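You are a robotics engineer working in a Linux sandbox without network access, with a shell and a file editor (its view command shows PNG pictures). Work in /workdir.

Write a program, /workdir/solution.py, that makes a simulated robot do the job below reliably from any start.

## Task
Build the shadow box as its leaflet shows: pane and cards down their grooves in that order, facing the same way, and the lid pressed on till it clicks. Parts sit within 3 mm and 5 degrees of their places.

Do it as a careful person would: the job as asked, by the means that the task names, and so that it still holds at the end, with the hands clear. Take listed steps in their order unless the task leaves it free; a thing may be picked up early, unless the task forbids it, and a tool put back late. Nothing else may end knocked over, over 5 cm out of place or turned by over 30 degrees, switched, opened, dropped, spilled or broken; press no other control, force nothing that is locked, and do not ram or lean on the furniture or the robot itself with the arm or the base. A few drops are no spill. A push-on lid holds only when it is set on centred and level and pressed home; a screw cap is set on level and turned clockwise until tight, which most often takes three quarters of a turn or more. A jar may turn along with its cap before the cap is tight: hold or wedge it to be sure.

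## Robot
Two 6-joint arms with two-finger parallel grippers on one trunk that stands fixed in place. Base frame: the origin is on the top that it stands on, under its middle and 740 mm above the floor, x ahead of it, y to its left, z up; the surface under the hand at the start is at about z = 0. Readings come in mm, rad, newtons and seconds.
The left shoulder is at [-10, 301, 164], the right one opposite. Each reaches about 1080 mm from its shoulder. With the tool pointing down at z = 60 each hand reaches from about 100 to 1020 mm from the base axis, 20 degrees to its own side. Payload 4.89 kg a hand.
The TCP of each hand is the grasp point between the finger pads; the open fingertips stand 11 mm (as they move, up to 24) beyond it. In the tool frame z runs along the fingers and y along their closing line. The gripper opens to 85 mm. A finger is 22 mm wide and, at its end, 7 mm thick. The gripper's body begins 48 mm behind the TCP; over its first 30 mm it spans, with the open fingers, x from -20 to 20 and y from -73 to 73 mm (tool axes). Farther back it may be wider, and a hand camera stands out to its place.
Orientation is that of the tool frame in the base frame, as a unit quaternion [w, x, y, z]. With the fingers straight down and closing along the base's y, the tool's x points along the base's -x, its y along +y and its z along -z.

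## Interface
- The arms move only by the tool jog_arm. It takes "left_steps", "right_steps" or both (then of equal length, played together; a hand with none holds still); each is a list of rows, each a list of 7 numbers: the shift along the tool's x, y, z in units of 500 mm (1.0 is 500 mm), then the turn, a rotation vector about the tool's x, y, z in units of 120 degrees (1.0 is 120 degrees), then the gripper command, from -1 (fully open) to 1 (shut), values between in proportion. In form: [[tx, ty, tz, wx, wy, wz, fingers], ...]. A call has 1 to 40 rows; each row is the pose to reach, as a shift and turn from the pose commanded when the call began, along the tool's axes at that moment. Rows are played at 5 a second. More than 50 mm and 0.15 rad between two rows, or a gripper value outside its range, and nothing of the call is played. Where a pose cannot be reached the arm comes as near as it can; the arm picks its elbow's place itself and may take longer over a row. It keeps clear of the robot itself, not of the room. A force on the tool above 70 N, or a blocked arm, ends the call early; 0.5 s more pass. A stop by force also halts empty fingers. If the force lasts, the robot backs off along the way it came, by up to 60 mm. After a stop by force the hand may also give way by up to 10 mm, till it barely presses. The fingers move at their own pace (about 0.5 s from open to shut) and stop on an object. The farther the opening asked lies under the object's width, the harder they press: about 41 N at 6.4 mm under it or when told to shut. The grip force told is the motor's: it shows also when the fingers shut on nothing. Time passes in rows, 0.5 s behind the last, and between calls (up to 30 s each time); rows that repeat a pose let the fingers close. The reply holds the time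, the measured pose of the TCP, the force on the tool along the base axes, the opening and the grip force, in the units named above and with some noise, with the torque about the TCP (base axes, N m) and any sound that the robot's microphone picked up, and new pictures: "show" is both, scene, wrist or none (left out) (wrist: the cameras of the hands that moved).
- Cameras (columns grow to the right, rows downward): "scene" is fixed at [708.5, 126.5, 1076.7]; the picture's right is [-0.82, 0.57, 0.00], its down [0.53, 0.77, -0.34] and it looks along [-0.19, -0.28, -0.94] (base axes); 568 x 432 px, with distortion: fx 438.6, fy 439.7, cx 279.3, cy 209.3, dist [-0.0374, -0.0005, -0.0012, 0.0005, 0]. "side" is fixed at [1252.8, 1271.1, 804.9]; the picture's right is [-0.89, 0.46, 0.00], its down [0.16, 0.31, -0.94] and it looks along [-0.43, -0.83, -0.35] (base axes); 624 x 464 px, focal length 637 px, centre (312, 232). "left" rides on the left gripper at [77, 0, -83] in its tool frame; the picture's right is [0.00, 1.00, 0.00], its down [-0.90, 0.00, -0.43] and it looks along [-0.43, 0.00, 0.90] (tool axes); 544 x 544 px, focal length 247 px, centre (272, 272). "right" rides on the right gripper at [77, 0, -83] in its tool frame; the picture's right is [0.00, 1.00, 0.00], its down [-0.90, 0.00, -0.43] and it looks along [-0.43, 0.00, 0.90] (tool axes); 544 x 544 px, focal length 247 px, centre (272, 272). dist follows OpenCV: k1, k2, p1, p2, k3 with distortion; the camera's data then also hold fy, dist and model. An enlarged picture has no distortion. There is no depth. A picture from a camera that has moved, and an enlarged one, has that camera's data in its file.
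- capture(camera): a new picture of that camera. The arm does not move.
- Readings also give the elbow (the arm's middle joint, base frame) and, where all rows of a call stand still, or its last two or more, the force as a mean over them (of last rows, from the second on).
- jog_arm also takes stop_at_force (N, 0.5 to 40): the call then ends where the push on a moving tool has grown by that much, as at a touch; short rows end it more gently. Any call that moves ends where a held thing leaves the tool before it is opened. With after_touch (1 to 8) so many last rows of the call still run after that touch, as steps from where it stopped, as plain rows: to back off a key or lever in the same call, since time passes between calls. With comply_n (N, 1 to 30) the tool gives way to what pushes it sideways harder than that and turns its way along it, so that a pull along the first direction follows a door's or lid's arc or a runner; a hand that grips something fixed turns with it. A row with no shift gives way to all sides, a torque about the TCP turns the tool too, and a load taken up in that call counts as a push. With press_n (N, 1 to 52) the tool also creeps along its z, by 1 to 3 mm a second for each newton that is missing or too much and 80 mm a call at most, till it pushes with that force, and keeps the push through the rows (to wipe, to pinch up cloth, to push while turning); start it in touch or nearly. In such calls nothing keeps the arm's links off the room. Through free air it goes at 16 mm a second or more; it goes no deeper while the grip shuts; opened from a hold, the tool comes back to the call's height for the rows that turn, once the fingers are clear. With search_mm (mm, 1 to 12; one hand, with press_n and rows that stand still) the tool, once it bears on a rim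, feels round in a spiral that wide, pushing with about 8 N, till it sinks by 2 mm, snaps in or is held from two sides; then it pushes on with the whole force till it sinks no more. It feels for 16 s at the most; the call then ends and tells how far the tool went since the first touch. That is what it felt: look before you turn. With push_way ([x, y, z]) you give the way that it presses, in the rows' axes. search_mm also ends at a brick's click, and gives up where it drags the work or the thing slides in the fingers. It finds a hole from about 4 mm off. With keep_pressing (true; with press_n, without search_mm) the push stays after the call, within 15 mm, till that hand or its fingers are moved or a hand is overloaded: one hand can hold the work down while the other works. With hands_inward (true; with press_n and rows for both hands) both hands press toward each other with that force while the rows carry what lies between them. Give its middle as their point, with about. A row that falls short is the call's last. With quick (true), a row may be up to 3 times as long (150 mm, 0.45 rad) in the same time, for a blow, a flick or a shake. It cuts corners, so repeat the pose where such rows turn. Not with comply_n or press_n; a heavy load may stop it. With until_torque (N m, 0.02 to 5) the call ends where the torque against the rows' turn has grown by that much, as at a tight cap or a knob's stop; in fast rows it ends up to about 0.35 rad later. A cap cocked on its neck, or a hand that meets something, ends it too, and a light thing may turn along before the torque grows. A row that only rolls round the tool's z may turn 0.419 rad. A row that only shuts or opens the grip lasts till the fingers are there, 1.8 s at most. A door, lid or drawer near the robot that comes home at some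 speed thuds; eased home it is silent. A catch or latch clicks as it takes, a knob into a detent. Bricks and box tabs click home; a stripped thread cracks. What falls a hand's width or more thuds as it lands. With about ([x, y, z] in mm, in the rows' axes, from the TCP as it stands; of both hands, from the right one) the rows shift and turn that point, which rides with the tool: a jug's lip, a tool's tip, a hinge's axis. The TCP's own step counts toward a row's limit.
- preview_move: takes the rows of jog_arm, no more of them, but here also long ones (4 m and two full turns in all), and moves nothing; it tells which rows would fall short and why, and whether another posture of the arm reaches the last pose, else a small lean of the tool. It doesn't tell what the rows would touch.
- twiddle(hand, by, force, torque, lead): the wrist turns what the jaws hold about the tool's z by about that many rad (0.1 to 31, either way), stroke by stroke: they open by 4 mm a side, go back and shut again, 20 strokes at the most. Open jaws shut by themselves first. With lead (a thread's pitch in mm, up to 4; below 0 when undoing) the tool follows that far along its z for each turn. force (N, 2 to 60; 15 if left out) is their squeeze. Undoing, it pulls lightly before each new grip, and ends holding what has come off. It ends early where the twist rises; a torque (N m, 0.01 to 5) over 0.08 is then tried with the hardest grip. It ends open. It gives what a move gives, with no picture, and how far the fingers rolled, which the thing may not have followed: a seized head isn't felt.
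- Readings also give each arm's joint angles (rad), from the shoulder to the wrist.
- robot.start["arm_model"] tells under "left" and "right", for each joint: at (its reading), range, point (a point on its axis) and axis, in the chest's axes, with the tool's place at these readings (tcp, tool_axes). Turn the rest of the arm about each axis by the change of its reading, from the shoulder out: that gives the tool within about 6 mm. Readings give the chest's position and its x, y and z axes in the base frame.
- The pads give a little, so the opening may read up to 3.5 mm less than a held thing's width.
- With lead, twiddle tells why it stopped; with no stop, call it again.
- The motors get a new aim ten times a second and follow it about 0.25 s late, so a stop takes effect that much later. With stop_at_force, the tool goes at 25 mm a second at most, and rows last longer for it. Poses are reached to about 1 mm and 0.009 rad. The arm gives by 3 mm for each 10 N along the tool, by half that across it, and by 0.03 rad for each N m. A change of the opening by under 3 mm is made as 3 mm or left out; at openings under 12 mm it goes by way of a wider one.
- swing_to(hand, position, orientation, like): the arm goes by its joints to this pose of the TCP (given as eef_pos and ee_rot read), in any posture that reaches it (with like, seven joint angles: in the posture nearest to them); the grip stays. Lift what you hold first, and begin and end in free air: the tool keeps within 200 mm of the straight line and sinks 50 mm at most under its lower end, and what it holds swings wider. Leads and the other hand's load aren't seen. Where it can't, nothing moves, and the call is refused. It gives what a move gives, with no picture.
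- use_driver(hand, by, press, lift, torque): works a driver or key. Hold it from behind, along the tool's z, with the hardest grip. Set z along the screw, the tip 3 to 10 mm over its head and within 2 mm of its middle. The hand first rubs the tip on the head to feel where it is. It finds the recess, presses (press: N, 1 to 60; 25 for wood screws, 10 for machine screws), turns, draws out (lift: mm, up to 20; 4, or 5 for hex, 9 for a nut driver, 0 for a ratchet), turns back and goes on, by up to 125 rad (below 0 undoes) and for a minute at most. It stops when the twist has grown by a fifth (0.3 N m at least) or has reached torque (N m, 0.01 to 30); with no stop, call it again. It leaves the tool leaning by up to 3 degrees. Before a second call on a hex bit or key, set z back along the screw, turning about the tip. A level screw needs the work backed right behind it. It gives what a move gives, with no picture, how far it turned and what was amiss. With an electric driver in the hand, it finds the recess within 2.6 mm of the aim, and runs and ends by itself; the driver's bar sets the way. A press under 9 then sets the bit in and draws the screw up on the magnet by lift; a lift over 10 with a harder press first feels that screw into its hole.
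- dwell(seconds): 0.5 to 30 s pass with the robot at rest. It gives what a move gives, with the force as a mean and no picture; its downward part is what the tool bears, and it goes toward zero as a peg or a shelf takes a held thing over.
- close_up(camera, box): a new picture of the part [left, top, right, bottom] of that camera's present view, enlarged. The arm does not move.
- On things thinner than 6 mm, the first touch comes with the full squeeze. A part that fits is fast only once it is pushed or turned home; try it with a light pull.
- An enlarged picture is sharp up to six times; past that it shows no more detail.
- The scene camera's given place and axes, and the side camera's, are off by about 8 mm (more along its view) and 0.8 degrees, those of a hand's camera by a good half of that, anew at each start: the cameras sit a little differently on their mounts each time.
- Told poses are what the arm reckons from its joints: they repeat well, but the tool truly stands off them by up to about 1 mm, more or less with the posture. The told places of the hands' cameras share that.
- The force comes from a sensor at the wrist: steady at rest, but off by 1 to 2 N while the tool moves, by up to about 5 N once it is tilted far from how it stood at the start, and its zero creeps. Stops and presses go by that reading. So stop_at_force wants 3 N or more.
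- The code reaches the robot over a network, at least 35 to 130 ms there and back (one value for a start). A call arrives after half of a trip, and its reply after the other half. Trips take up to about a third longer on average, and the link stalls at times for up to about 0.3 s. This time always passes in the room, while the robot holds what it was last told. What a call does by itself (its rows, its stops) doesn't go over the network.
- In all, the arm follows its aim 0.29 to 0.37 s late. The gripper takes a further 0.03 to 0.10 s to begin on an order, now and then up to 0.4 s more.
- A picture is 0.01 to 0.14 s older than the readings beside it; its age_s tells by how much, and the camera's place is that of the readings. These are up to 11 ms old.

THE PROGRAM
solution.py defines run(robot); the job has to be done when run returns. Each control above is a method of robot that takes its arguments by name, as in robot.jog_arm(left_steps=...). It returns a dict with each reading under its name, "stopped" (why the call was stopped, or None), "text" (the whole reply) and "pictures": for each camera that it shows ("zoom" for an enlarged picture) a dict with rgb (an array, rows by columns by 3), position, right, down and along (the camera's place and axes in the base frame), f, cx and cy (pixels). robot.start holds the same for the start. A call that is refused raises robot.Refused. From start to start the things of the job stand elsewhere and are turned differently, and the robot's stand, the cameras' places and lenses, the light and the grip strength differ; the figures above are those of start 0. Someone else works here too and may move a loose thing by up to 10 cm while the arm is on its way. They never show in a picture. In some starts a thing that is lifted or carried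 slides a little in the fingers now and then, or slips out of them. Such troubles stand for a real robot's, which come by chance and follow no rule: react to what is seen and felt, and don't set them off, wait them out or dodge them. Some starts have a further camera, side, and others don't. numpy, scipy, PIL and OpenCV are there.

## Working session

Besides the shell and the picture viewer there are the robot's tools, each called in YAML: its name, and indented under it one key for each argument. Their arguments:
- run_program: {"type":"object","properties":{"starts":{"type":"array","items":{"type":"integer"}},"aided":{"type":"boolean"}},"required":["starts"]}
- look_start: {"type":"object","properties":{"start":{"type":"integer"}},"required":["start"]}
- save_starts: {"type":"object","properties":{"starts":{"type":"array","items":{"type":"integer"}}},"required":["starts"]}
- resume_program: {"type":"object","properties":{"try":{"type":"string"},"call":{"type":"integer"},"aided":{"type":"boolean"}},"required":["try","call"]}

Start 0 reads:
time: 0.0
left_eef_pos: [381.4, 73.5, 444.2]
left_ee_rot: [0.0, 0.001, 1.0, 0.0]
left_wrist_force: [0.0, 0.0, 0.0]
left_wrist_torque: [0.0, 0.0, 0.0]
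left_opening: 85.0
left_finger_force: 0.0
left_joint angles: [0.536, -0.063, 0.0, 1.381, 1.319, 1.571, 0.534]
left_elbow: [34.0, 427.9, 587.7]
right_eef_pos: [380.9, -283.1, 479.4]
right_ee_rot: [0.001, 0.0, 1.0, 0.0]
right_wrist_force: [0.0, 0.0, 0.0]
right_wrist_torque: [0.0, 0.0, 0.0]
right_opening: 85.0
right_finger_force: 0.1
right_joint angles: [0.009, -0.33, 0.0, 1.494, 1.164, 1.571, 0.009]
right_elbow: [-77.9, -414.0, 566.1]
chest position: [-0.0, 0.0, 164.0]
chest axes: [[1.0, -0.0004, 0.0], [0.0004, 1.0, 0.0], [0.0, 0.0, 1.0]]
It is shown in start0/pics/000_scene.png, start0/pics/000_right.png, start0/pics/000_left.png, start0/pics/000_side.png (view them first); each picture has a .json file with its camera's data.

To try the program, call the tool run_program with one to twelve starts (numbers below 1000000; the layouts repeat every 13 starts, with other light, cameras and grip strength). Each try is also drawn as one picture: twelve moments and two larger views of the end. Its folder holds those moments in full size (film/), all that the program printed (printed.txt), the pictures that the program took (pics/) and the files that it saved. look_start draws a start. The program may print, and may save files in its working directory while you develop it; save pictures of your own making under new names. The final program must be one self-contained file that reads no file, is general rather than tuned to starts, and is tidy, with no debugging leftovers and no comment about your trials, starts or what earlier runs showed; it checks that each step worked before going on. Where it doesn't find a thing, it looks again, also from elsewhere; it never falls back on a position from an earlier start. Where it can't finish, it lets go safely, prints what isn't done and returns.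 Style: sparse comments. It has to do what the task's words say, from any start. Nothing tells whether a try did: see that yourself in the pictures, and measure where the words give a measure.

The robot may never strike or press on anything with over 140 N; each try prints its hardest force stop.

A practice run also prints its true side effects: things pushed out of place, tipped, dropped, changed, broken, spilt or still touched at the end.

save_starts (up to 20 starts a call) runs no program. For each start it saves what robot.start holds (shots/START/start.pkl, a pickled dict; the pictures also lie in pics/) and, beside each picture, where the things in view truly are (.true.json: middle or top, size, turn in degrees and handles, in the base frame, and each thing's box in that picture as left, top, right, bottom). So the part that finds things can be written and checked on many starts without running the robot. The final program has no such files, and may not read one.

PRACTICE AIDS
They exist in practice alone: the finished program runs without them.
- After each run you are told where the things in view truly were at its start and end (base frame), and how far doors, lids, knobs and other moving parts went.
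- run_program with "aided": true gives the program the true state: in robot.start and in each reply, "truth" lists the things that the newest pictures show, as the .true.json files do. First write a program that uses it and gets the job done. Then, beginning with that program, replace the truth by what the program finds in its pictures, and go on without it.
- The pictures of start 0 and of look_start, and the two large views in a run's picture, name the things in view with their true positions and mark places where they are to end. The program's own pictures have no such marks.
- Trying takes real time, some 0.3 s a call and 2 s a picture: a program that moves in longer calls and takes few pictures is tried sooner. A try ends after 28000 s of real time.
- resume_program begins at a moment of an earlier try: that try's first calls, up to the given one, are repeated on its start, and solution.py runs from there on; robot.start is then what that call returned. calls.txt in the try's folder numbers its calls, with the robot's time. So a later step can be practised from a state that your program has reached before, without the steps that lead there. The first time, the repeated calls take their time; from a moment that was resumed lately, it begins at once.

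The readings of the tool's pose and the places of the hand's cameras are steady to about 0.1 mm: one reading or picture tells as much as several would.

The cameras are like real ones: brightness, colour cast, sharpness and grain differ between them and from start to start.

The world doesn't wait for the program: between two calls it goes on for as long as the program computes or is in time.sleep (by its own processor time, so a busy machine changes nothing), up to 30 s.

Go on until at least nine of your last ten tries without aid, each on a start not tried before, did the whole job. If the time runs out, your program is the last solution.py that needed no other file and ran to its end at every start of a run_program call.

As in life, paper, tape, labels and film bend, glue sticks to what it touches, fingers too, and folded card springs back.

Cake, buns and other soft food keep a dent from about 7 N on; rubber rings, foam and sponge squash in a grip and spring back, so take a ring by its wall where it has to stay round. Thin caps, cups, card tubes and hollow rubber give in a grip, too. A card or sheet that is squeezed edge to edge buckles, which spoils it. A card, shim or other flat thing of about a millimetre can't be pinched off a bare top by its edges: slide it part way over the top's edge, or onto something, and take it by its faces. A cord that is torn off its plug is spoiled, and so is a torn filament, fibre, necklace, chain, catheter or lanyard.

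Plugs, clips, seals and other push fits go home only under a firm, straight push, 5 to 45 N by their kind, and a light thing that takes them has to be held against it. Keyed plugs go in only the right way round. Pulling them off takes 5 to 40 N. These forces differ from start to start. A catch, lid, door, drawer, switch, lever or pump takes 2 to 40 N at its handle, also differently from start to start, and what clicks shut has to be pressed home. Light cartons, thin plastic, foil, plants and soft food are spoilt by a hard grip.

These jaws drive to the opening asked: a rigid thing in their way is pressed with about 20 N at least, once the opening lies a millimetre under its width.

```bash
cd /workdir; ls -laR . | head -50; for f in start0/pics/*.json; do echo $f; cat $f; echo; done; nproc; python3 -V; pip list 2>/dev/null
```

```text
.:
total 16
drwxr-xr-x  4 agent agent 4096 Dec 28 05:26 .
drwxr-xr-x 22 root  root  4096 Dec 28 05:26 ..
drwxr-xr-x  2 agent agent 4096 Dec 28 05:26 pics
drwxr-xr-x  3 agent agent 4096 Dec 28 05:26 start0

./pics:
total 8
drwxr-xr-x 2 agent agent 4096 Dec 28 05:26 .
drwxr-xr-x 4 agent agent 4096 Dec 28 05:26 ..

./start0:
total 12
drwxr-xr-x 3 agent agent 4096 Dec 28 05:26 .
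drwxr-xr-x 4 agent agent 4096 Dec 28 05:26 ..
drwxr-xr-x 2 agent agent 4096 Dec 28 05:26 pics

./start0/pics:
total 1884
drwxr-xr-x 2 agent agent   4096 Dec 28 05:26 .
drwxr-xr-x 3 agent agent   4096 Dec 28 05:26 ..
-rw-r--r-- 1 agent agent    191 Jan  1  1970 000_left.json
-rw-r--r-- 1 agent agent 420487 Jan  1  1970 000_left.png
-rw-r--r-- 1 agent agent    189 Jan  1  1970 000_right.json
-rw-r--r-- 1 agent agent 519060 Jan  1  1970 000_right.png
-rw-r--r-- 1 agent agent    276 Jan  1  1970 000_scene.json
-rw-r--r-- 1 agent agent 451816 Jan  1  1970 000_scene.png
-rw-r--r-- 1 agent agent    197 Jan  1  1970 000_side.json
-rw-r--r-- 1 agent agent 504443 Jan  1  1970 000_side.png
start0/pics/000_left.json
{"position": [305.9, 72.9, 527.5], "right": [0.002, 1.0, 0.0001], "down": [0.9027, -0.0018, 0.4302], "along": [0.4302, -0.0008, -0.9027], "f": 247.4, "cx": 272.0, "cy": 272.0, "age_s": 0.049}
start0/pics/000_right.json
{"position": [304.1, -283.2, 562.4], "right": [0.0012, 1.0, -0.0], "down": [0.9024, -0.001, 0.431], "along": [0.431, -0.0006, -0.9024], "f": 247.4, "cx": 272.0, "cy": 272.0, "age_s": 0.032}
start0/pics/000_scene.json
{"position": [708.5, 126.5, 1076.7], "right": [-0.8243, 0.5661, 0.0], "down": [0.5317, 0.7742, -0.3434], "along": [-0.1944, -0.2831, -0.9392], "f": 438.6, "cx": 279.3, "cy": 209.3, "fy": 439.7, "dist": [-0.0374, -0.0005, -0.0012, 0.0005, 0], "model": "radial", "age_s": 0.026}
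start0/pics/000_side.json
{"position": [1252.8, 1271.1, 804.9], "right": [-0.8871, 0.4617, 0.0], "down": [0.1595, 0.3065, -0.9384], "along": [-0.4332, -0.8324, -0.3455], "f": 637.4, "cx": 312.0, "cy": 232.0, "age_s": 0.035}
2
Python 3.13.15
```

View /workdir/start0/pics/000_scene.png

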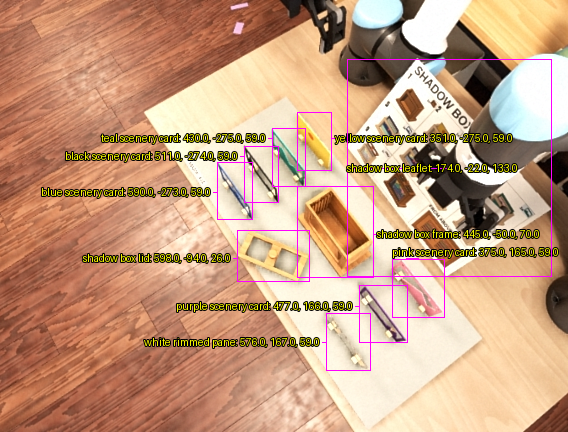

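View /workdir/start0/pics/000_right.png

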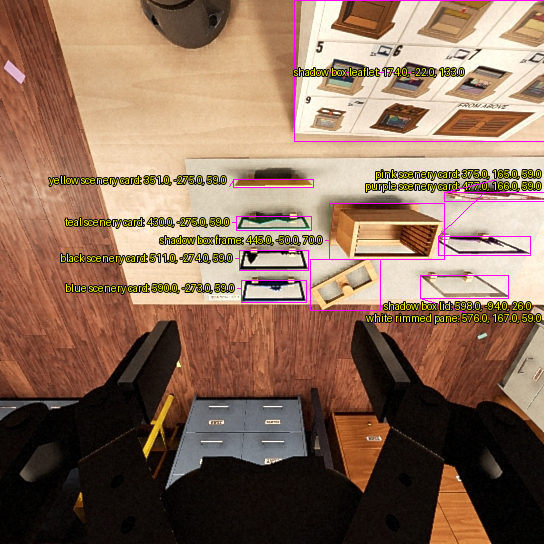

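View /workdir/start0/pics/000_left.png

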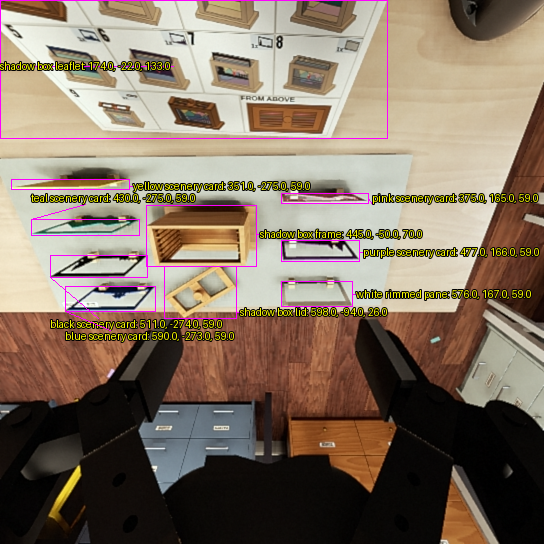

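View /workdir/start0/pics/000_side.png

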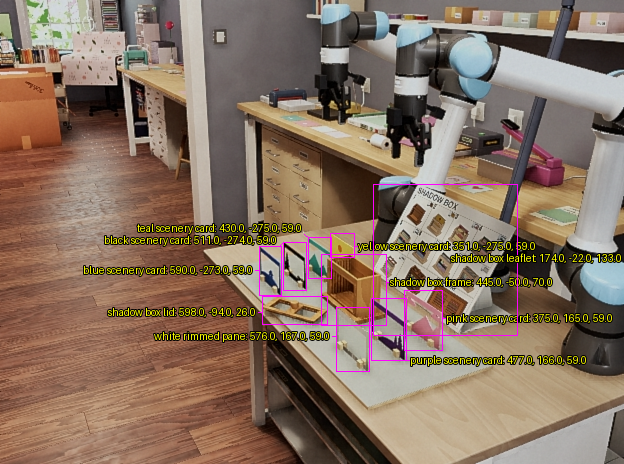

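save_starts:
  starts: [0,1,2,3,4,5,6,7,8,9,10,11,12]

```text
shots/0: start.pkl, pics/000_scene.true.json, pics/000_right.true.json, pics/000_left.true.json, pics/000_side.true.json
shots/1: start.pkl, pics/000_scene.true.json, pics/000_right.true.json, pics/000_left.true.json, pics/000_side.true.json
shots/2: start.pkl, pics/000_scene.true.json, pics/000_right.true.json, pics/000_left.true.json, pics/000_side.true.json
shots/3: start.pkl, pics/000_scene.true.json, pics/000_right.true.json, pics/000_left.true.json, pics/000_side.true.json
shots/4: start.pkl, pics/000_scene.true.json, pics/000_right.true.json, pics/000_left.true.json, pics/000_side.true.json
shots/5: start.pkl, pics/000_scene.true.json, pics/000_right.true.json, pics/000_left.true.json, pics/000_side.true.json
shots/6: start.pkl, pics/000_scene.true.json, pics/000_right.true.json, pics/000_left.true.json, pics/000_side.true.json
shots/7: start.pkl, pics/000_scene.true.json, pics/000_right.true.json, pics/000_left.true.json, pics/000_side.true.json
shots/8: start.pkl, pics/000_scene.true.json, pics/000_right.true.json, pics/000_left.true.json, pics/000_side.true.json
shots/9: start.pkl, pics/000_scene.true.json, pics/000_right.true.json, pics/000_left.true.json, pics/000_side.true.json
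shots/10: start.pkl, pics/000_scene.true.json, pics/000_right.true.json, pics/000_left.true.json, pics/000_side.true.json
shots/11: start.pkl, pics/000_scene.true.json, pics/000_right.true.json, pics/000_left.true.json, pics/000_side.true.json
shots/12: start.pkl, pics/000_scene.true.json, pics/000_right.true.json, pics/000_left.true.json, pics/000_side.true.json
```

```bash
cd /workdir; python3 -c "
import numpy, scipy, cv2, PIL
print(numpy.__version__, scipy.__version__, cv2.__version__, PIL.__version__)"; free -g; ls -R shots | head -40
```

```text
2.3.5 1.16.1 4.12.0 12.3.0
               total        used        free      shared  buff/cache   available
Mem:               3           0           3           0           0           3
Swap:              0           0           0
shots:
0
1
10
11
12
2
3
4
5
6
7
8
9

shots/0:
pics
start.pkl

shots/0/pics:
000_left.json
000_left.png
000_left.true.json
000_right.json
000_right.png
000_right.true.json
000_scene.json
000_scene.png
000_scene.true.json
000_side.json
000_side.png
000_side.true.json

shots/1:
pics
start.pkl

shots/1/pics:
000_left.json
000_left.png
```

```bash
cd /workdir; cat shots/0/pics/000_scene.true.json; echo; python3 -c "
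import pickle
s=pickle.load(open('shots/0/start.pkl','rb'))
for k,v in s.items():
    if k=='pictures':
        for c,p in v.items(): print(c,{a:(b if a!='rgb' else b.shape) for a,b in p.items()})
    else: print(k,repr(v))
"
```

```text
{"time_s": 0.0, "things": [{"name": "shadow box frame", "centre": [445.0, -50.0, 70.0], "size": [184.0, 96.0, 121.0], "yaw": 90.0, "tilt": 0, "foot_top_z": [9.0, 130.0], "box": [297, 186, 373, 277]}, {"name": "white rimmed pane", "centre": [576.0, 167.0, 59.0], "size": [140.0, 2.0, 100.0], "yaw": 91.0, "tilt": 2, "foot_top_z": [9.0, 109.0], "box": [326, 313, 370, 370]}, {"name": "black scenery card", "centre": [511.0, -274.0, 59.0], "size": [140.0, 2.0, 100.0], "yaw": 91.0, "tilt": 2, "foot_top_z": [9.0, 109.0], "box": [244, 146, 278, 202]}, {"name": "purple scenery card", "centre": [477.0, 166.0, 59.0], "size": [140.0, 2.0, 100.0], "yaw": 91.0, "tilt": 2, "foot_top_z": [9.0, 109.0], "box": [359, 285, 407, 342]}, {"name": "blue scenery card", "centre": [590.0, -273.0, 59.0], "size": [140.0, 2.0, 100.0], "yaw": 91.0, "tilt": 0, "foot_top_z": [9.0, 109.0], "box": [217, 162, 252, 219]}, {"name": "teal scenery card", "centre": [430.0, -275.0, 59.0], "size": [140.0, 2.0, 100.0], "yaw": 91.0, "tilt": 0, "foot_top_z": [9.0, 109.0], "box": [272, 128, 305, 186]}, {"name": "pink scenery card", "centre": [375.0, 165.0, 59.0], "size": [140.0, 2.0, 100.0], "yaw": 91.0, "tilt": 0, "foot_top_z": [9.0, 109.0], "box": [392, 259, 444, 317]}, {"name": "yellow scenery card", "centre": [351.0, -275.0, 59.0], "size": [140.0, 2.0, 100.0], "yaw": 91.0, "tilt": 2, "foot_top_z": [9.0, 109.0], "box": [297, 112, 331, 170]}, {"name": "shadow box lid", "centre": [598.0, -94.0, 26.0], "size": [160.0, 72.0, 33.0], "yaw": -58.0, "tilt": 0, "foot_top_z": [9.0, 42.0], "box":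 [237, 230, 309, 281]}, {"name": "shadow box leaflet", "centre": [174.0, -22.0, 133.0], "size": [420.0, 193.0, 265.0], "yaw": 88.0, "tilt": 0, "foot_top_z": [0.0, 265.0], "box": [347, 59, 551, 276]}]}
stopped None
text 'time: 0.0\nleft_eef_pos: [381.4, 73.5, 444.2]\nleft_ee_rot: [0.0, 0.001, 1.0, 0.0]\nleft_wrist_force: [0.0, 0.0, 0.0]\nleft_wrist_torque: [0.0, 0.0, 0.0]\nleft_opening: 85.0\nleft_finger_force: 0.0\nleft_joint angles: [0.536, -0.063, 0.0, 1.381, 1.319, 1.571, 0.534]\nleft_elbow: [34.0, 427.9, 587.7]\nright_eef_pos: [380.9, -283.1, 479.4]\nright_ee_rot: [0.001, 0.0, 1.0, 0.0]\nright_wrist_force: [0.0, 0.0, 0.0]\nright_wrist_torque: [0.0, 0.0, 0.0]\nright_opening: 85.0\nright_finger_force: 0.1\nright_joint angles: [0.009, -0.33, 0.0, 1.494, 1.164, 1.571, 0.009]\nright_elbow: [-77.9, -414.0, 566.1]\nchest position: [-0.0, 0.0, 164.0]\nchest axes: [[1.0, -0.0004, 0.0], [0.0004, 1.0, 0.0], [0.0, 0.0, 1.0]]'
time 0.0
left_eef_pos [381.4, 73.5, 444.2]
left_ee_rot [0.0, 0.001, 1.0, 0.0]
left_wrist_force [0.0, 0.0, 0.0]
left_wrist_torque [0.0, 0.0, 0.0]
left_opening 85.0
left_finger_force 0.0
left_joint angles [0.536, -0.063, 0.0, 1.381, 1.319, 1.571, 0.534]
left_elbow [34.0, 427.9, 587.7]
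right_eef_pos [380.9, -283.1, 479.4]
right_ee_rot [0.001, 0.0, 1.0, 0.0]
right_wrist_force [0.0, 0.0, 0.0]
right_wrist_torque [0.0, 0.0, 0.0]
right_opening 85.0
right_finger_force 0.1
right_joint angles [0.009, -0.33, 0.0, 1.494, 1.164, 1.571, 0.009]
right_elbow [-77.9, -414.0, 566.1]
chest position [-0.0, 0.0, 164.0]
chest axes [[1.0, -0.0004, 0.0], [0.0004, 1.0, 0.0], [0.0, 0.0, 1.0]]
scene {'position': array([ 708.5,  126.5, 1076.7]), 'right': array([-0.8243,  0.5661,  0.    ]), 'down': array([ 0.5317,  0.7742, -0.3434]), 'along': array([-0.1944, -0.2831, -0.9392]), 'f': 438.6, 'cx': 279.3, 'cy': 209.3, 'fy': 439.7, 'dist': array([-0.0374, -0.0005, -0.0012,  0.0005,  0.    ]), 'model': 'radial', 'age_s': 0.026, 'rgb': (432, 568, 3)}
right {'position': array([ 304.1, -283.2,  562.4]), 'right': array([ 0.0012,  1.    , -0.    ]), 'down': array([ 0.9024, -0.001 ,  0.431 ]), 'along': array([ 4.310e-01, -6.000e-04, -9.024e-01]), 'f': 247.4, 'cx': 272.0, 'cy': 272.0, 'age_s': 0.032, 'rgb': (544, 544, 3)}
left {'position': array([305.9,  72.9, 527.5]), 'right': array([2.e-03, 1.e+00, 1.e-04]), 'down': array([ 0.9027, -0.0018,  0.4302]), 'along': array([ 4.302e-01, -8.000e-04, -9.027e-01]), 'f': 247.4, 'cx': 272.0, 'cy': 272.0, 'age_s': 0.049, 'rgb': (544, 544, 3)}
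side {'position': array([1252.8, 1271.1,  804.9]), 'right': array([-0.8871,  0.4617,  0.    ]), 'down': array([ 0.1595,  0.3065, -0.9384]), 'along': array([-0.4332, -0.8324, -0.3455]), 'f': 637.4, 'cx': 312.0, 'cy': 232.0, 'age_s': 0.035, 'rgb': (464, 624, 3)}
arm_model {'left': {'at': [0.53494, -0.06283, 0.0, 1.3809, 1.31877, 1.5708, 0.53425], 'range': [[-2.96706, 2.96706], [-1.65806, 1.95477], [0.0, 0.0], [0.03491, 2.86234], [-1.15192, 4.76475], [-2.96706, 2.96706], [-3.05433, 3.05433]], 'point': [[60.0, 420.0, 0.0], [-10.4, 301.3, 0.0], [-10.4, 301.3, 0.0], [33.5, 427.6, 424.2], [360.0, 234.1, 522.2], [295.3, 124.8, 522.2], [381.3, 73.8, 422.3]], 'axis': [[0.0, 0.0, -1.0], [0.5098, 0.8603, 0.0], [0.0, 0.0, 0.0], [0.5098, 0.8603, 0.0], [-0.5098, -0.8603, 0.0], [0.8603, -0.5098, 0.0007], [-0.0006, 0.0003, 1.0]], 'slides': [False, False, False, False, False, False, False], 'tcp': [381.4, 73.7, 280.2], 'tool_axes': [[-1.0, 0.0008, -0.0006], [0.0008, 1.0, -0.0003], [0.0006, -0.0003, -1.0]]}, 'right': {'at': [0.00942, -0.33057, 0.0, 1.49435, 1.16483, 1.57097, 0.00942], 'range': [[-2.96706, 2.96706], [-1.65806, 1.95477], [0.0, 0.0], [0.03491, 2.86234], [-1.15192, 4.76475], [-2.96706, 2.96706], [-3.05433, 3.05433]], 'point': [[60.0, -420.0, 0.0], [58.7, -282.0, 0.0], [58.7, -282.0, 0.0], [-78.0, -414.3, 402.0], [281.9, -410.9, 557.2], [280.7, -283.9, 557.2], [380.8, -283.0, 457.4]], 'axis': [[0.0, 0.0, 1.0], [-0.0094, 1.0, 0.0], [0.0, 0.0, 0.0], [-0.0094, 1.0, 0.0], [0.0094, -1.0, 0.0], [-1.0, -0.0094, -0.0012], [0.0012, -0.0001, -1.0]], 'slides': [False, False, False, False, False, False, False], 'tcp': [381.0, -283.0, 315.3], 'tool_axes': [[-1.0, 0.0, -0.0012], [0.0, 1.0, -0.0001], [0.0012, -0.0001, -1.0]]}}
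```

```bash
cd /workdir; python3 -c "
import json,pickle
for i in range(13):
    s=pickle.load(open(f'shots/{i}/start.pkl','rb'))
    print('---',i, s['left_eef_pos'], s['right_eef_pos'], s['pictures']['scene']['position'], s['pictures']['scene']['rgb'].shape, s['pictures']['left']['rgb'].shape, s['pictures']['left']['f'], s['chest position'] if 'chest position' in s else '')
    t=json.load(open(f'shots/{i}/pics/000_scene.true.json'))
    for o in (t if isinstance(t,list) else t.get('things',t)):
        print('  ',{k:v for k,v in o.items() if k!='box'})
"
```

```text
--- 0 [381.4, 73.5, 444.2] [380.9, -283.1, 479.4] [ 708.5  126.5 1076.7] (432, 568, 3) (544, 544, 3) 247.4 [-0.0, 0.0, 164.0]
   {'name': 'shadow box frame', 'centre': [445.0, -50.0, 70.0], 'size': [184.0, 96.0, 121.0], 'yaw': 90.0, 'tilt': 0, 'foot_top_z': [9.0, 130.0]}
   {'name': 'white rimmed pane', 'centre': [576.0, 167.0, 59.0], 'size': [140.0, 2.0, 100.0], 'yaw': 91.0, 'tilt': 2, 'foot_top_z': [9.0, 109.0]}
   {'name': 'black scenery card', 'centre': [511.0, -274.0, 59.0], 'size': [140.0, 2.0, 100.0], 'yaw': 91.0, 'tilt': 2, 'foot_top_z': [9.0, 109.0]}
   {'name': 'purple scenery card', 'centre': [477.0, 166.0, 59.0], 'size': [140.0, 2.0, 100.0], 'yaw': 91.0, 'tilt': 2, 'foot_top_z': [9.0, 109.0]}
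   {'name': 'blue scenery card', 'centre': [590.0, -273.0, 59.0], 'size': [140.0, 2.0, 100.0], 'yaw': 91.0, 'tilt': 0, 'foot_top_z': [9.0, 109.0]}
   {'name': 'teal scenery card', 'centre': [430.0, -275.0, 59.0], 'size': [140.0, 2.0, 100.0], 'yaw': 91.0, 'tilt': 0, 'foot_top_z': [9.0, 109.0]}
   {'name': 'pink scenery card', 'centre': [375.0, 165.0, 59.0], 'size': [140.0, 2.0, 100.0], 'yaw': 91.0, 'tilt': 0, 'foot_top_z': [9.0, 109.0]}
   {'name': 'yellow scenery card', 'centre': [351.0, -275.0, 59.0], 'size': [140.0, 2.0, 100.0], 'yaw': 91.0, 'tilt': 2, 'foot_top_z': [9.0, 109.0]}
   {'name': 'shadow box lid', 'centre': [598.0, -94.0, 26.0], 'size': [160.0, 72.0, 33.0], 'yaw': -58.0, 'tilt': 0, 'foot_top_z': [9.0, 42.0]}
   {'name': 'shadow box leaflet', 'centre': [174.0, -22.0, 133.0], 'size': [420.0, 193.0, 265.0], 'yaw': 88.0, 'tilt': 0, 'foot_top_z': [0.0, 265.0]}
--- 1 [458.6, 121.3, 422.1] [398.8, -257.6, 375.3] [ 463.1  -87.4 1124.8] (432, 568, 3) (544, 544, 3) 247.4 [-0.1, -0.1, 164.1]
   {'name': 'shadow box frame', 'centre': [445.0, -50.0, 70.0], 'size': [184.0, 96.0, 121.0], 'yaw': 90.0, 'tilt': 0, 'foot_top_z': [9.0, 130.0]}
   {'name': 'white rimmed pane', 'centre': [571.0, 170.0, 59.0], 'size': [140.0, 2.0, 100.0], 'yaw': 90.0, 'tilt': 2, 'foot_top_z': [9.0, 109.0]}
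   {'name': 'black scenery card', 'centre': [501.0, -270.0, 59.0], 'size': [140.0, 2.0, 100.0], 'yaw': 90.0, 'tilt': 2, 'foot_top_z': [9.0, 109.0]}
   {'name': 'purple scenery card', 'centre': [472.0, 170.0, 59.0], 'size': [140.0, 2.0, 100.0], 'yaw': 90.0, 'tilt': 2, 'foot_top_z': [9.0, 109.0]}
   {'name': 'blue scenery card', 'centre': [580.0, -270.0, 59.0], 'size': [140.0, 2.0, 100.0], 'yaw': 90.0, 'tilt': 0, 'foot_top_z': [9.0, 109.0]}
   {'name': 'teal scenery card', 'centre': [420.0, -270.0, 59.0], 'size': [140.0, 2.0, 100.0], 'yaw': 90.0, 'tilt': 0, 'foot_top_z': [9.0, 109.0]}
   {'name': 'pink scenery card', 'centre': [370.0, 170.0, 59.0], 'size': [140.0, 2.0, 100.0], 'yaw': 90.0, 'tilt': 0, 'foot_top_z': [9.0, 109.0]}
   {'name': 'yellow scenery card', 'centre': [341.0, -270.0, 59.0], 'size': [140.0, 2.0, 100.0], 'yaw': 90.0, 'tilt': 2, 'foot_top_z': [9.0, 109.0]}
   {'name': 'shadow box lid', 'centre': [601.0, -54.0, 26.0], 'size': [160.0, 72.0, 33.0], 'yaw': -76.0, 'tilt': 0, 'foot_top_z': [9.0, 42.0]}
   {'name': 'shadow box leaflet', 'centre': [183.0, -120.0, 133.0], 'size': [420.0, 193.0, 265.0], 'yaw': 89.0, 'tilt': 0, 'foot_top_z': [0.0, 265.0]}
   {'name': 'shadow box board', 'centre': [470.0, -50.0, 13.0], 'size': [800.0, 340.0, 25.0], 'yaw': 90.0, 'tilt': 0, 'foot_top_z': [0.0, 25.0]}
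--- 2 [472.3, 43.3, 421.8] [293.6, -253.8, 504.9] [ 713.3 -107.  1088.4] (432, 568, 3) (544, 544, 3) 247.4 [-0.0, -0.1, 163.8]
   {'name': 'shadow box frame', 'centre': [445.0, -100.0, 70.0], 'size': [184.0, 96.0, 121.0], 'yaw': 90.0, 'tilt': 0, 'foot_top_z': [9.0, 130.0]}
   {'name': 'white rimmed pane', 'centre': [574.0, 97.0, 59.0], 'size': [140.0, 2.0, 100.0], 'yaw': 90.0, 'tilt': 2, 'foot_top_z': [9.0, 109.0]}
   {'name': 'black scenery card', 'centre': [502.0, -343.0, 59.0], 'size': [140.0, 2.0, 100.0], 'yaw': 90.0, 'tilt': 2, 'foot_top_z': [9.0, 109.0]}
   {'name': 'purple scenery card', 'centre': [474.0, 98.0, 59.0], 'size': [140.0, 2.0, 100.0], 'yaw': 90.0, 'tilt': 2, 'foot_top_z': [9.0, 109.0]}
   {'name': 'blue scenery card', 'centre': [581.0, -343.0, 59.0], 'size': [140.0, 2.0, 100.0], 'yaw': 90.0, 'tilt': 0, 'foot_top_z': [9.0, 109.0]}
   {'name': 'teal scenery card', 'centre': [421.0, -342.0, 59.0], 'size': [140.0, 2.0, 100.0], 'yaw': 90.0, 'tilt': 0, 'foot_top_z': [9.0, 109.0]}
   {'name': 'pink scenery card', 'centre': [373.0, 98.0, 59.0], 'size': [140.0, 2.0, 100.0], 'yaw': 90.0, 'tilt': 0, 'foot_top_z': [9.0, 109.0]}
   {'name': 'yellow scenery card', 'centre': [342.0, -342.0, 59.0], 'size': [140.0, 2.0, 100.0], 'yaw': 90.0, 'tilt': 2, 'foot_top_z': [9.0, 109.0]}
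   {'name': 'shadow box lid', 'centre': [599.0, -148.0, 26.0], 'size': [160.0, 72.0, 33.0], 'yaw': -60.0, 'tilt': 0, 'foot_top_z': [9.0, 42.0]}
   {'name': 'shadow box board', 'centre': [472.0, -122.0, 13.0], 'size': [800.0, 340.0, 25.0], 'yaw': 90.0, 'tilt': 0, 'foot_top_z': [0.0, 25.0]}
--- 3 [463.8, 315.5, 401.4] [467.9, -79.4, 375.3] [ 885.6  -98.  1427. ] (432, 568, 3) (544, 544, 3) 247.4 [-0.1, 0.0, 164.0]
   {'name': 'shadow box frame', 'centre': [445.0, 100.0, 70.0], 'size': [184.0, 96.0, 121.0], 'yaw': 90.0, 'tilt': 0, 'foot_top_z': [9.0, 130.0]}
   {'name': 'white rimmed pane', 'centre': [572.0, 320.0, 59.0], 'size': [140.0, 2.0, 100.0], 'yaw': 90.0, 'tilt': 2, 'foot_top_z': [9.0, 109.0]}
   {'name': 'black scenery card', 'centre': [501.0, -120.0, 59.0], 'size': [140.0, 2.0, 100.0], 'yaw': 90.0, 'tilt': 2, 'foot_top_z': [9.0, 109.0]}
   {'name': 'purple scenery card', 'centre': [472.0, 320.0, 59.0], 'size': [140.0, 2.0, 100.0], 'yaw': 90.0, 'tilt': 2, 'foot_top_z': [9.0, 109.0]}
   {'name': 'blue scenery card', 'centre': [580.0, -120.0, 59.0], 'size': [140.0, 2.0, 100.0], 'yaw': 90.0, 'tilt': 0, 'foot_top_z': [9.0, 109.0]}
   {'name': 'teal scenery card', 'centre': [420.0, -120.0, 59.0], 'size': [140.0, 2.0, 100.0], 'yaw': 90.0, 'tilt': 0, 'foot_top_z': [9.0, 109.0]}
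   {'name': 'pink scenery card', 'centre': [370.0, 320.0, 59.0], 'size': [140.0, 2.0, 100.0], 'yaw': 90.0, 'tilt': 0, 'foot_top_z': [9.0, 109.0]}
   {'name': 'yellow scenery card', 'centre': [341.0, -120.0, 59.0], 'size': [140.0, 2.0, 100.0], 'yaw': 90.0, 'tilt': 2, 'foot_top_z': [9.0, 109.0]}
   {'name': 'shadow box lid', 'centre': [583.0, 122.0, 26.0], 'size': [160.0, 72.0, 33.0], 'yaw': -97.0, 'tilt': 0, 'foot_top_z': [9.0, 42.0]}
   {'name': 'shadow box board', 'centre': [470.0, 100.0, 13.0], 'size': [800.0, 340.0, 25.0], 'yaw': 90.0, 'tilt': 0, 'foot_top_z': [0.0, 25.0]}
   {'name': 'shadow box leaflet', 'centre': [178.0, -7.0, 133.0], 'size': [420.0, 193.0, 265.0], 'yaw': 93.0, 'tilt': 0, 'foot_top_z': [0.0, 265.0]}
--- 4 [501.3, 250.7, 428.3] [354.6, -158.7, 480.9] [ 845.3  205.  1041.1] (432, 568, 3) (544, 544, 3) 247.4 [0.1, 0.1, 163.9]
   {'name': 'shadow box frame', 'centre': [445.0, 50.0, 70.0], 'size': [184.0, 96.0, 121.0], 'yaw': 90.0, 'tilt': 0, 'foot_top_z': [9.0, 130.0]}
   {'name': 'white rimmed pane', 'centre': [579.0, 263.0, 59.0], 'size': [140.0, 2.0, 100.0], 'yaw': 90.0, 'tilt': 2, 'foot_top_z': [9.0, 109.0]}
   {'name': 'black scenery card', 'centre': [507.0, -176.0, 59.0], 'size': [140.0, 2.0, 100.0], 'yaw': 90.0, 'tilt': 2, 'foot_top_z': [9.0, 109.0]}
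   {'name': 'purple scenery card', 'centre': [479.0, 264.0, 59.0], 'size': [140.0, 2.0, 100.0], 'yaw': 90.0, 'tilt': 2, 'foot_top_z': [9.0, 109.0]}
   {'name': 'blue scenery card', 'centre': [586.0, -177.0, 59.0], 'size': [140.0, 2.0, 100.0], 'yaw': 90.0, 'tilt': 0, 'foot_top_z': [9.0, 109.0]}
   {'name': 'teal scenery card', 'centre': [426.0, -176.0, 59.0], 'size': [140.0, 2.0, 100.0], 'yaw': 90.0, 'tilt': 0, 'foot_top_z': [9.0, 109.0]}
   {'name': 'pink scenery card', 'centre': [378.0, 264.0, 59.0], 'size': [140.0, 2.0, 100.0], 'yaw': 90.0, 'tilt': 0, 'foot_top_z': [9.0, 109.0]}
   {'name': 'yellow scenery card', 'centre': [347.0, -175.0, 59.0], 'size': [140.0, 2.0, 100.0], 'yaw': 90.0, 'tilt': 2, 'foot_top_z': [9.0, 109.0]}
   {'name': 'shadow box lid', 'centre': [581.0, 54.0, 26.0], 'size': [160.0, 72.0, 33.0], 'yaw': 72.0, 'tilt': 0, 'foot_top_z': [9.0, 42.0]}
--- 5 [424.1, 213.4, 484.0] [365.9, -129.9, 475.5] [ 714.9  -50.7 1101.2] (432, 568, 3) (544, 544, 3) 247.4 [0.0, -0.2, 163.9]
   {'name': 'shadow box frame', 'centre': [445.0, 100.0, 70.0], 'size': [184.0, 96.0, 121.0], 'yaw': 90.0, 'tilt': 0, 'foot_top_z': [9.0, 130.0]}
   {'name': 'white rimmed pane', 'centre': [576.0, 304.0, 59.0], 'size': [140.0, 2.0, 100.0], 'yaw': 91.0, 'tilt': 2, 'foot_top_z': [9.0, 109.0]}
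   {'name': 'black scenery card', 'centre': [510.0, -137.0, 59.0], 'size': [140.0, 2.0, 100.0], 'yaw': 91.0, 'tilt': 2, 'foot_top_z': [9.0, 109.0]}
   {'name': 'purple scenery card', 'centre': [476.0, 303.0, 59.0], 'size': [140.0, 2.0, 100.0], 'yaw': 91.0, 'tilt': 2, 'foot_top_z': [9.0, 109.0]}
   {'name': 'blue scenery card', 'centre': [589.0, -136.0, 59.0], 'size': [140.0, 2.0, 100.0], 'yaw': 91.0, 'tilt': 0, 'foot_top_z': [9.0, 109.0]}
   {'name': 'teal scenery card', 'centre': [429.0, -137.0, 59.0], 'size': [140.0, 2.0, 100.0], 'yaw': 91.0, 'tilt': 0, 'foot_top_z': [9.0, 109.0]}
   {'name': 'pink scenery card', 'centre': [375.0, 302.0, 59.0], 'size': [140.0, 2.0, 100.0], 'yaw': 91.0, 'tilt': 0, 'foot_top_z': [9.0, 109.0]}
   {'name': 'yellow scenery card', 'centre': [350.0, -138.0, 59.0], 'size': [140.0, 2.0, 100.0], 'yaw': 91.0, 'tilt': 2, 'foot_top_z': [9.0, 109.0]}
   {'name': 'shadow box lid', 'centre': [587.0, 84.0, 26.0], 'size': [160.0, 72.0, 33.0], 'yaw': 91.0, 'tilt': 0, 'foot_top_z': [9.0, 42.0]}
--- 6 [435.6, 189.1, 429.7] [405.6, -246.5, 484.1] [ 864.3   26.3 1046. ] (432, 568, 3) (544, 544, 3) 247.4 [-0.1, -0.0, 164.0]
   {'name': 'shadow box frame', 'centre': [445.0, 0.0, 70.0], 'size': [184.0, 96.0, 121.0], 'yaw': 90.0, 'tilt': 0, 'foot_top_z': [9.0, 130.0]}
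   {'name': 'white rimmed pane', 'centre': [571.0, 220.0, 59.0], 'size': [140.0, 2.0, 100.0], 'yaw': 90.0, 'tilt': 2, 'foot_top_z': [9.0, 109.0]}
   {'name': 'black scenery card', 'centre': [501.0, -220.0, 59.0], 'size': [140.0, 2.0, 100.0], 'yaw': 90.0, 'tilt': 2, 'foot_top_z': [9.0, 109.0]}
   {'name': 'purple scenery card', 'centre': [472.0, 220.0, 59.0], 'size': [140.0, 2.0, 100.0], 'yaw': 90.0, 'tilt': 2, 'foot_top_z': [9.0, 109.0]}
   {'name': 'blue scenery card', 'centre': [580.0, -220.0, 59.0], 'size': [140.0, 2.0, 100.0], 'yaw': 90.0, 'tilt': 0, 'foot_top_z': [9.0, 109.0]}
   {'name': 'teal scenery card', 'centre': [420.0, -220.0, 59.0], 'size': [140.0, 2.0, 100.0], 'yaw': 90.0, 'tilt': 0, 'foot_top_z': [9.0, 109.0]}
   {'name': 'pink scenery card', 'centre': [370.0, 220.0, 59.0], 'size': [140.0, 2.0, 100.0], 'yaw': 90.0, 'tilt': 0, 'foot_top_z': [9.0, 109.0]}
   {'name': 'yellow scenery card', 'centre': [341.0, -220.0, 59.0], 'size': [140.0, 2.0, 100.0], 'yaw': 90.0, 'tilt': 2, 'foot_top_z': [9.0, 109.0]}
   {'name': 'shadow box lid', 'centre': [580.0, 0.0, 26.0], 'size': [160.0, 72.0, 33.0], 'yaw': 90.0, 'tilt': 0, 'foot_top_z': [9.0, 42.0]}
--- 7 [385.8, 45.3, 488.9] [481.1, -288.4, 446.2] [ 888.5 -149.5 1058.3] (432, 568, 3) (544, 544, 3) 247.4 [0.0, 0.1, 163.8]
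   {'name': 'shadow box frame', 'centre': [445.0, -50.0, 70.0], 'size': [184.0, 96.0, 121.0], 'yaw': 90.0, 'tilt': 0, 'foot_top_z': [9.0, 130.0]}
   {'name': 'white rimmed pane', 'centre': [573.0, 144.0, 59.0], 'size': [140.0, 2.0, 100.0], 'yaw': 90.0, 'tilt': 2, 'foot_top_z': [9.0, 109.0]}
   {'name': 'black scenery card', 'centre': [502.0, -296.0, 59.0], 'size': [140.0, 2.0, 100.0], 'yaw': 90.0, 'tilt': 2, 'foot_top_z': [9.0, 109.0]}
   {'name': 'purple scenery card', 'centre': [473.0, 144.0, 59.0], 'size': [140.0, 2.0, 100.0], 'yaw': 90.0, 'tilt': 2, 'foot_top_z': [9.0, 109.0]}
   {'name': 'blue scenery card', 'centre': [581.0, -296.0, 59.0], 'size': [140.0, 2.0, 100.0], 'yaw': 90.0, 'tilt': 0, 'foot_top_z': [9.0, 109.0]}
   {'name': 'teal scenery card', 'centre': [421.0, -296.0, 59.0], 'size': [140.0, 2.0, 100.0], 'yaw': 90.0, 'tilt': 0, 'foot_top_z': [9.0, 109.0]}
   {'name': 'pink scenery card', 'centre': [372.0, 144.0, 59.0], 'size': [140.0, 2.0, 100.0], 'yaw': 90.0, 'tilt': 0, 'foot_top_z': [9.0, 109.0]}
   {'name': 'yellow scenery card', 'centre': [342.0, -296.0, 59.0], 'size': [140.0, 2.0, 100.0], 'yaw': 90.0, 'tilt': 2, 'foot_top_z': [9.0, 109.0]}
   {'name': 'shadow box lid', 'centre': [590.0, -45.0, 26.0], 'size': [160.0, 72.0, 33.0], 'yaw': -58.0, 'tilt': 0, 'foot_top_z': [9.0, 42.0]}
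--- 8 [488.7, 276.0, 428.9] [522.3, -206.3, 400.3] [ 731.6   15.4 1094.9] (432, 568, 3) (544, 544, 3) 247.4 [0.1, 0.3, 164.0]
   {'name': 'shadow box frame', 'centre': [445.0, 50.0, 70.0], 'size': [184.0, 96.0, 121.0], 'yaw': 90.0, 'tilt': 0, 'foot_top_z': [9.0, 130.0]}
   {'name': 'white rimmed pane', 'centre': [585.0, 287.0, 59.0], 'size': [140.0, 2.0, 100.0], 'yaw': 90.0, 'tilt': 2, 'foot_top_z': [9.0, 109.0]}
   {'name': 'black scenery card', 'centre': [515.0, -153.0, 59.0], 'size': [140.0, 2.0, 100.0], 'yaw': 90.0, 'tilt': 2, 'foot_top_z': [9.0, 109.0]}
   {'name': 'purple scenery card', 'centre': [485.0, 287.0, 59.0], 'size': [140.0, 2.0, 100.0], 'yaw': 90.0, 'tilt': 2, 'foot_top_z': [9.0, 109.0]}
   {'name': 'blue scenery card', 'centre': [594.0, -153.0, 59.0], 'size': [140.0, 2.0, 100.0], 'yaw': 90.0, 'tilt': 0, 'foot_top_z': [9.0, 109.0]}
   {'name': 'teal scenery card', 'centre': [434.0, -153.0, 59.0], 'size': [140.0, 2.0, 100.0], 'yaw': 90.0, 'tilt': 0, 'foot_top_z': [9.0, 109.0]}
   {'name': 'pink scenery card', 'centre': [384.0, 287.0, 59.0], 'size': [140.0, 2.0, 100.0], 'yaw': 90.0, 'tilt': 0, 'foot_top_z': [9.0, 109.0]}
   {'name': 'yellow scenery card', 'centre': [355.0, -153.0, 59.0], 'size': [140.0, 2.0, 100.0], 'yaw': 90.0, 'tilt': 2, 'foot_top_z': [9.0, 109.0]}
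   {'name': 'shadow box lid', 'centre': [591.0, 23.0, 26.0], 'size': [160.0, 72.0, 33.0], 'yaw': 87.0, 'tilt': 0, 'foot_top_z': [9.0, 42.0]}
--- 9 [438.9, 180.9, 458.7] [398.3, -258.6, 491.9] [ 910.8   20.1 1411. ] (432, 568, 3) (544, 544, 3) 247.4 [-0.1, -0.0, 163.9]
   {'name': 'shadow box frame', 'centre': [445.0, 0.0, 70.0], 'size': [184.0, 96.0, 121.0], 'yaw': 90.0, 'tilt': 0, 'foot_top_z': [9.0, 130.0]}
   {'name': 'white rimmed pane', 'centre': [577.0, 206.0, 59.0], 'size': [140.0, 2.0, 100.0], 'yaw': 90.0, 'tilt': 2, 'foot_top_z': [9.0, 109.0]}
   {'name': 'black scenery card', 'centre': [510.0, -234.0, 59.0], 'size': [140.0, 2.0, 100.0], 'yaw': 90.0, 'tilt': 2, 'foot_top_z': [9.0, 109.0]}
   {'name': 'purple scenery card', 'centre': [477.0, 206.0, 59.0], 'size': [140.0, 2.0, 100.0], 'yaw': 90.0, 'tilt': 2, 'foot_top_z': [9.0, 109.0]}
   {'name': 'blue scenery card', 'centre': [589.0, -234.0, 59.0], 'size': [140.0, 2.0, 100.0], 'yaw': 90.0, 'tilt': 0, 'foot_top_z': [9.0, 109.0]}
   {'name': 'teal scenery card', 'centre': [429.0, -235.0, 59.0], 'size': [140.0, 2.0, 100.0], 'yaw': 90.0, 'tilt': 0, 'foot_top_z': [9.0, 109.0]}
   {'name': 'pink scenery card', 'centre': [376.0, 205.0, 59.0], 'size': [140.0, 2.0, 100.0], 'yaw': 90.0, 'tilt': 0, 'foot_top_z': [9.0, 109.0]}
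   {'name': 'yellow scenery card', 'centre': [350.0, -235.0, 59.0], 'size': [140.0, 2.0, 100.0], 'yaw': 90.0, 'tilt': 2, 'foot_top_z': [9.0, 109.0]}
   {'name': 'shadow box lid', 'centre': [587.0, -14.0, 26.0], 'size': [160.0, 72.0, 33.0], 'yaw': 90.0, 'tilt': 0, 'foot_top_z': [9.0, 42.0]}
--- 10 [469.3, 307.4, 428.4] [450.4, -150.0, 438.2] [ 913.2  322.  1422.4] (432, 568, 3) (544, 544, 3) 247.4 [-0.1, 0.0, 164.0]
   {'name': 'shadow box frame', 'centre': [445.0, 100.0, 70.0], 'size': [184.0, 96.0, 121.0], 'yaw': 90.0, 'tilt': 0, 'foot_top_z': [9.0, 130.0]}
   {'name': 'white rimmed pane', 'centre': [576.0, 331.0, 59.0], 'size': [140.0, 2.0, 100.0], 'yaw': 91.0, 'tilt': 2, 'foot_top_z': [9.0, 109.0]}
   {'name': 'black scenery card', 'centre': [510.0, -110.0, 59.0], 'size': [140.0, 2.0, 100.0], 'yaw': 91.0, 'tilt': 2, 'foot_top_z': [9.0, 109.0]}
   {'name': 'purple scenery card', 'centre': [476.0, 330.0, 59.0], 'size': [140.0, 2.0, 100.0], 'yaw': 91.0, 'tilt': 2, 'foot_top_z': [9.0, 109.0]}
   {'name': 'blue scenery card', 'centre': [589.0, -109.0, 59.0], 'size': [140.0, 2.0, 100.0], 'yaw': 91.0, 'tilt': 0, 'foot_top_z': [9.0, 109.0]}
   {'name': 'teal scenery card', 'centre': [429.0, -111.0, 59.0], 'size': [140.0, 2.0, 100.0], 'yaw': 91.0, 'tilt': 0, 'foot_top_z': [9.0, 109.0]}
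   {'name': 'pink scenery card', 'centre': [374.0, 329.0, 59.0], 'size': [140.0, 2.0, 100.0], 'yaw': 91.0, 'tilt': 0, 'foot_top_z': [9.0, 109.0]}
   {'name': 'yellow scenery card', 'centre': [350.0, -112.0, 59.0], 'size': [140.0, 2.0, 100.0], 'yaw': 91.0, 'tilt': 2, 'foot_top_z': [9.0, 109.0]}
   {'name': 'shadow box lid', 'centre': [587.0, 111.0, 26.0], 'size': [160.0, 72.0, 33.0], 'yaw': 91.0, 'tilt': 0, 'foot_top_z': [9.0, 42.0]}
--- 11 [490.8, 272.0, 415.0] [450.8, -147.4, 431.5] [ 875.5  -59.3 1087.4] (432, 568, 3) (544, 544, 3) 247.4 [-0.0, -0.0, 163.9]
   {'name': 'shadow box frame', 'centre': [445.0, 50.0, 70.0], 'size': [184.0, 96.0, 121.0], 'yaw': 90.0, 'tilt': 0, 'foot_top_z': [9.0, 130.0]}
   {'name': 'white rimmed pane', 'centre': [577.0, 280.0, 59.0], 'size': [140.0, 2.0, 100.0], 'yaw': 90.0, 'tilt': 2, 'foot_top_z': [9.0, 109.0]}
   {'name': 'black scenery card', 'centre': [506.0, -160.0, 59.0], 'size': [140.0, 2.0, 100.0], 'yaw': 90.0, 'tilt': 2, 'foot_top_z': [9.0, 109.0]}
   {'name': 'purple scenery card', 'centre': [478.0, 280.0, 59.0], 'size': [140.0, 2.0, 100.0], 'yaw': 90.0, 'tilt': 2, 'foot_top_z': [9.0, 109.0]}
   {'name': 'blue scenery card', 'centre': [584.0, -161.0, 59.0], 'size': [140.0, 2.0, 100.0], 'yaw': 90.0, 'tilt': 0, 'foot_top_z': [9.0, 109.0]}
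   {'name': 'teal scenery card', 'centre': [424.0, -160.0, 59.0], 'size': [140.0, 2.0, 100.0], 'yaw': 90.0, 'tilt': 0, 'foot_top_z': [9.0, 109.0]}
   {'name': 'pink scenery card', 'centre': [376.0, 280.0, 59.0], 'size': [140.0, 2.0, 100.0], 'yaw': 90.0, 'tilt': 0, 'foot_top_z': [9.0, 109.0]}
   {'name': 'yellow scenery card', 'centre': [346.0, -160.0, 59.0], 'size': [140.0, 2.0, 100.0], 'yaw': 90.0, 'tilt': 2, 'foot_top_z': [9.0, 109.0]}
   {'name': 'shadow box lid', 'centre': [589.0, 92.0, 26.0], 'size': [160.0, 72.0, 33.0], 'yaw': 98.0, 'tilt': 0, 'foot_top_z': [9.0, 42.0]}
   {'name': 'shadow box leaflet', 'centre': [189.0, -56.0, 133.0], 'size': [420.0, 193.0, 265.0], 'yaw': 90.0, 'tilt': 0, 'foot_top_z': [0.0, 265.0]}
--- 12 [386.4, 43.5, 487.3] [360.2, -308.9, 416.5] [ 820.9 -180.1 1056.4] (432, 568, 3) (544, 544, 3) 247.4 [0.0, -0.0, 163.8]
   {'name': 'shadow box frame', 'centre': [445.0, -100.0, 70.0], 'size': [184.0, 96.0, 121.0], 'yaw': 90.0, 'tilt': 0, 'foot_top_z': [9.0, 130.0]}
   {'name': 'white rimmed pane', 'centre': [582.0, 130.0, 59.0], 'size': [140.0, 2.0, 100.0], 'yaw': 89.0, 'tilt': 2, 'foot_top_z': [9.0, 109.0]}
   {'name': 'black scenery card', 'centre': [506.0, -309.0, 59.0], 'size': [140.0, 2.0, 100.0], 'yaw': 89.0, 'tilt': 2, 'foot_top_z': [9.0, 109.0]}
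   {'name': 'purple scenery card', 'centre': [483.0, 132.0, 59.0], 'size': [140.0, 2.0, 100.0], 'yaw': 89.0, 'tilt': 2, 'foot_top_z': [9.0, 109.0]}
   {'name': 'blue scenery card', 'centre': [585.0, -310.0, 59.0], 'size': [140.0, 2.0, 100.0], 'yaw': 89.0, 'tilt': 0, 'foot_top_z': [9.0, 109.0]}
   {'name': 'teal scenery card', 'centre': [425.0, -307.0, 59.0], 'size': [140.0, 2.0, 100.0], 'yaw': 89.0, 'tilt': 0, 'foot_top_z': [9.0, 109.0]}
   {'name': 'pink scenery card', 'centre': [381.0, 133.0, 59.0], 'size': [140.0, 2.0, 100.0], 'yaw': 89.0, 'tilt': 0, 'foot_top_z': [9.0, 109.0]}
   {'name': 'yellow scenery card', 'centre': [346.0, -306.0, 59.0], 'size': [140.0, 2.0, 100.0], 'yaw': 89.0, 'tilt': 2, 'foot_top_z': [9.0, 109.0]}
   {'name': 'shadow box lid', 'centre': [614.0, -38.0, 26.0], 'size': [160.0, 72.0, 33.0], 'yaw': 88.0, 'tilt': 0, 'foot_top_z': [9.0, 42.0]}
   {'name': 'shadow box leaflet', 'centre': [175.0, -77.0, 133.0], 'size': [420.0, 193.0, 265.0], 'yaw': 90.0, 'tilt': 0, 'foot_top_z': [0.0, 265.0]}
```

```bash
cd /workdir; mkdir -p w; cat > w/mont.py <<'E'
import sys, cv2, numpy as np
def mont(ims, cols, scale=1, labels=None):
    ims=[cv2.resize(i,None,fx=scale,fy=scale,interpolation=cv2.INTER_AREA if scale<1 else cv2.INTER_CUBIC) if scale!=1 else i.copy() for i in ims]
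    h=max(i.shape[0] for i in ims); w=max(i.shape[1] for i in ims)
    rows=(len(ims)+cols-1)//cols
    M=np.zeros((rows*h,cols*w,3),np.uint8)
    for k,i in enumerate(ims):
        if labels: cv2.putText(i,str(labels[k]),(4,16),0,0.55,(0,255,255),2)
        M[k//cols*h:k//cols*h+i.shape[0],k%cols*w:k%cols*w+i.shape[1]]=i
    return M
if __name__=='__main__':
    out,cols,scale=sys.argv[1],int(sys.argv[2]),float(sys.argv[3])
    fs=sys.argv[4:]
    cv2.imwrite(out,mont([cv2.imread(f) for f in fs],cols,scale,[f[-28:] for f in fs]))
E
python3 w/mont.py w/m.png 3 1 shots/{1,2,3,4,5,6}/pics/000_scene.png; python3 w/mont.py w/m2.png 3 1 shots/{7,8,9,10,11,12}/pics/000_scene.png
```

```text
(no output)
```

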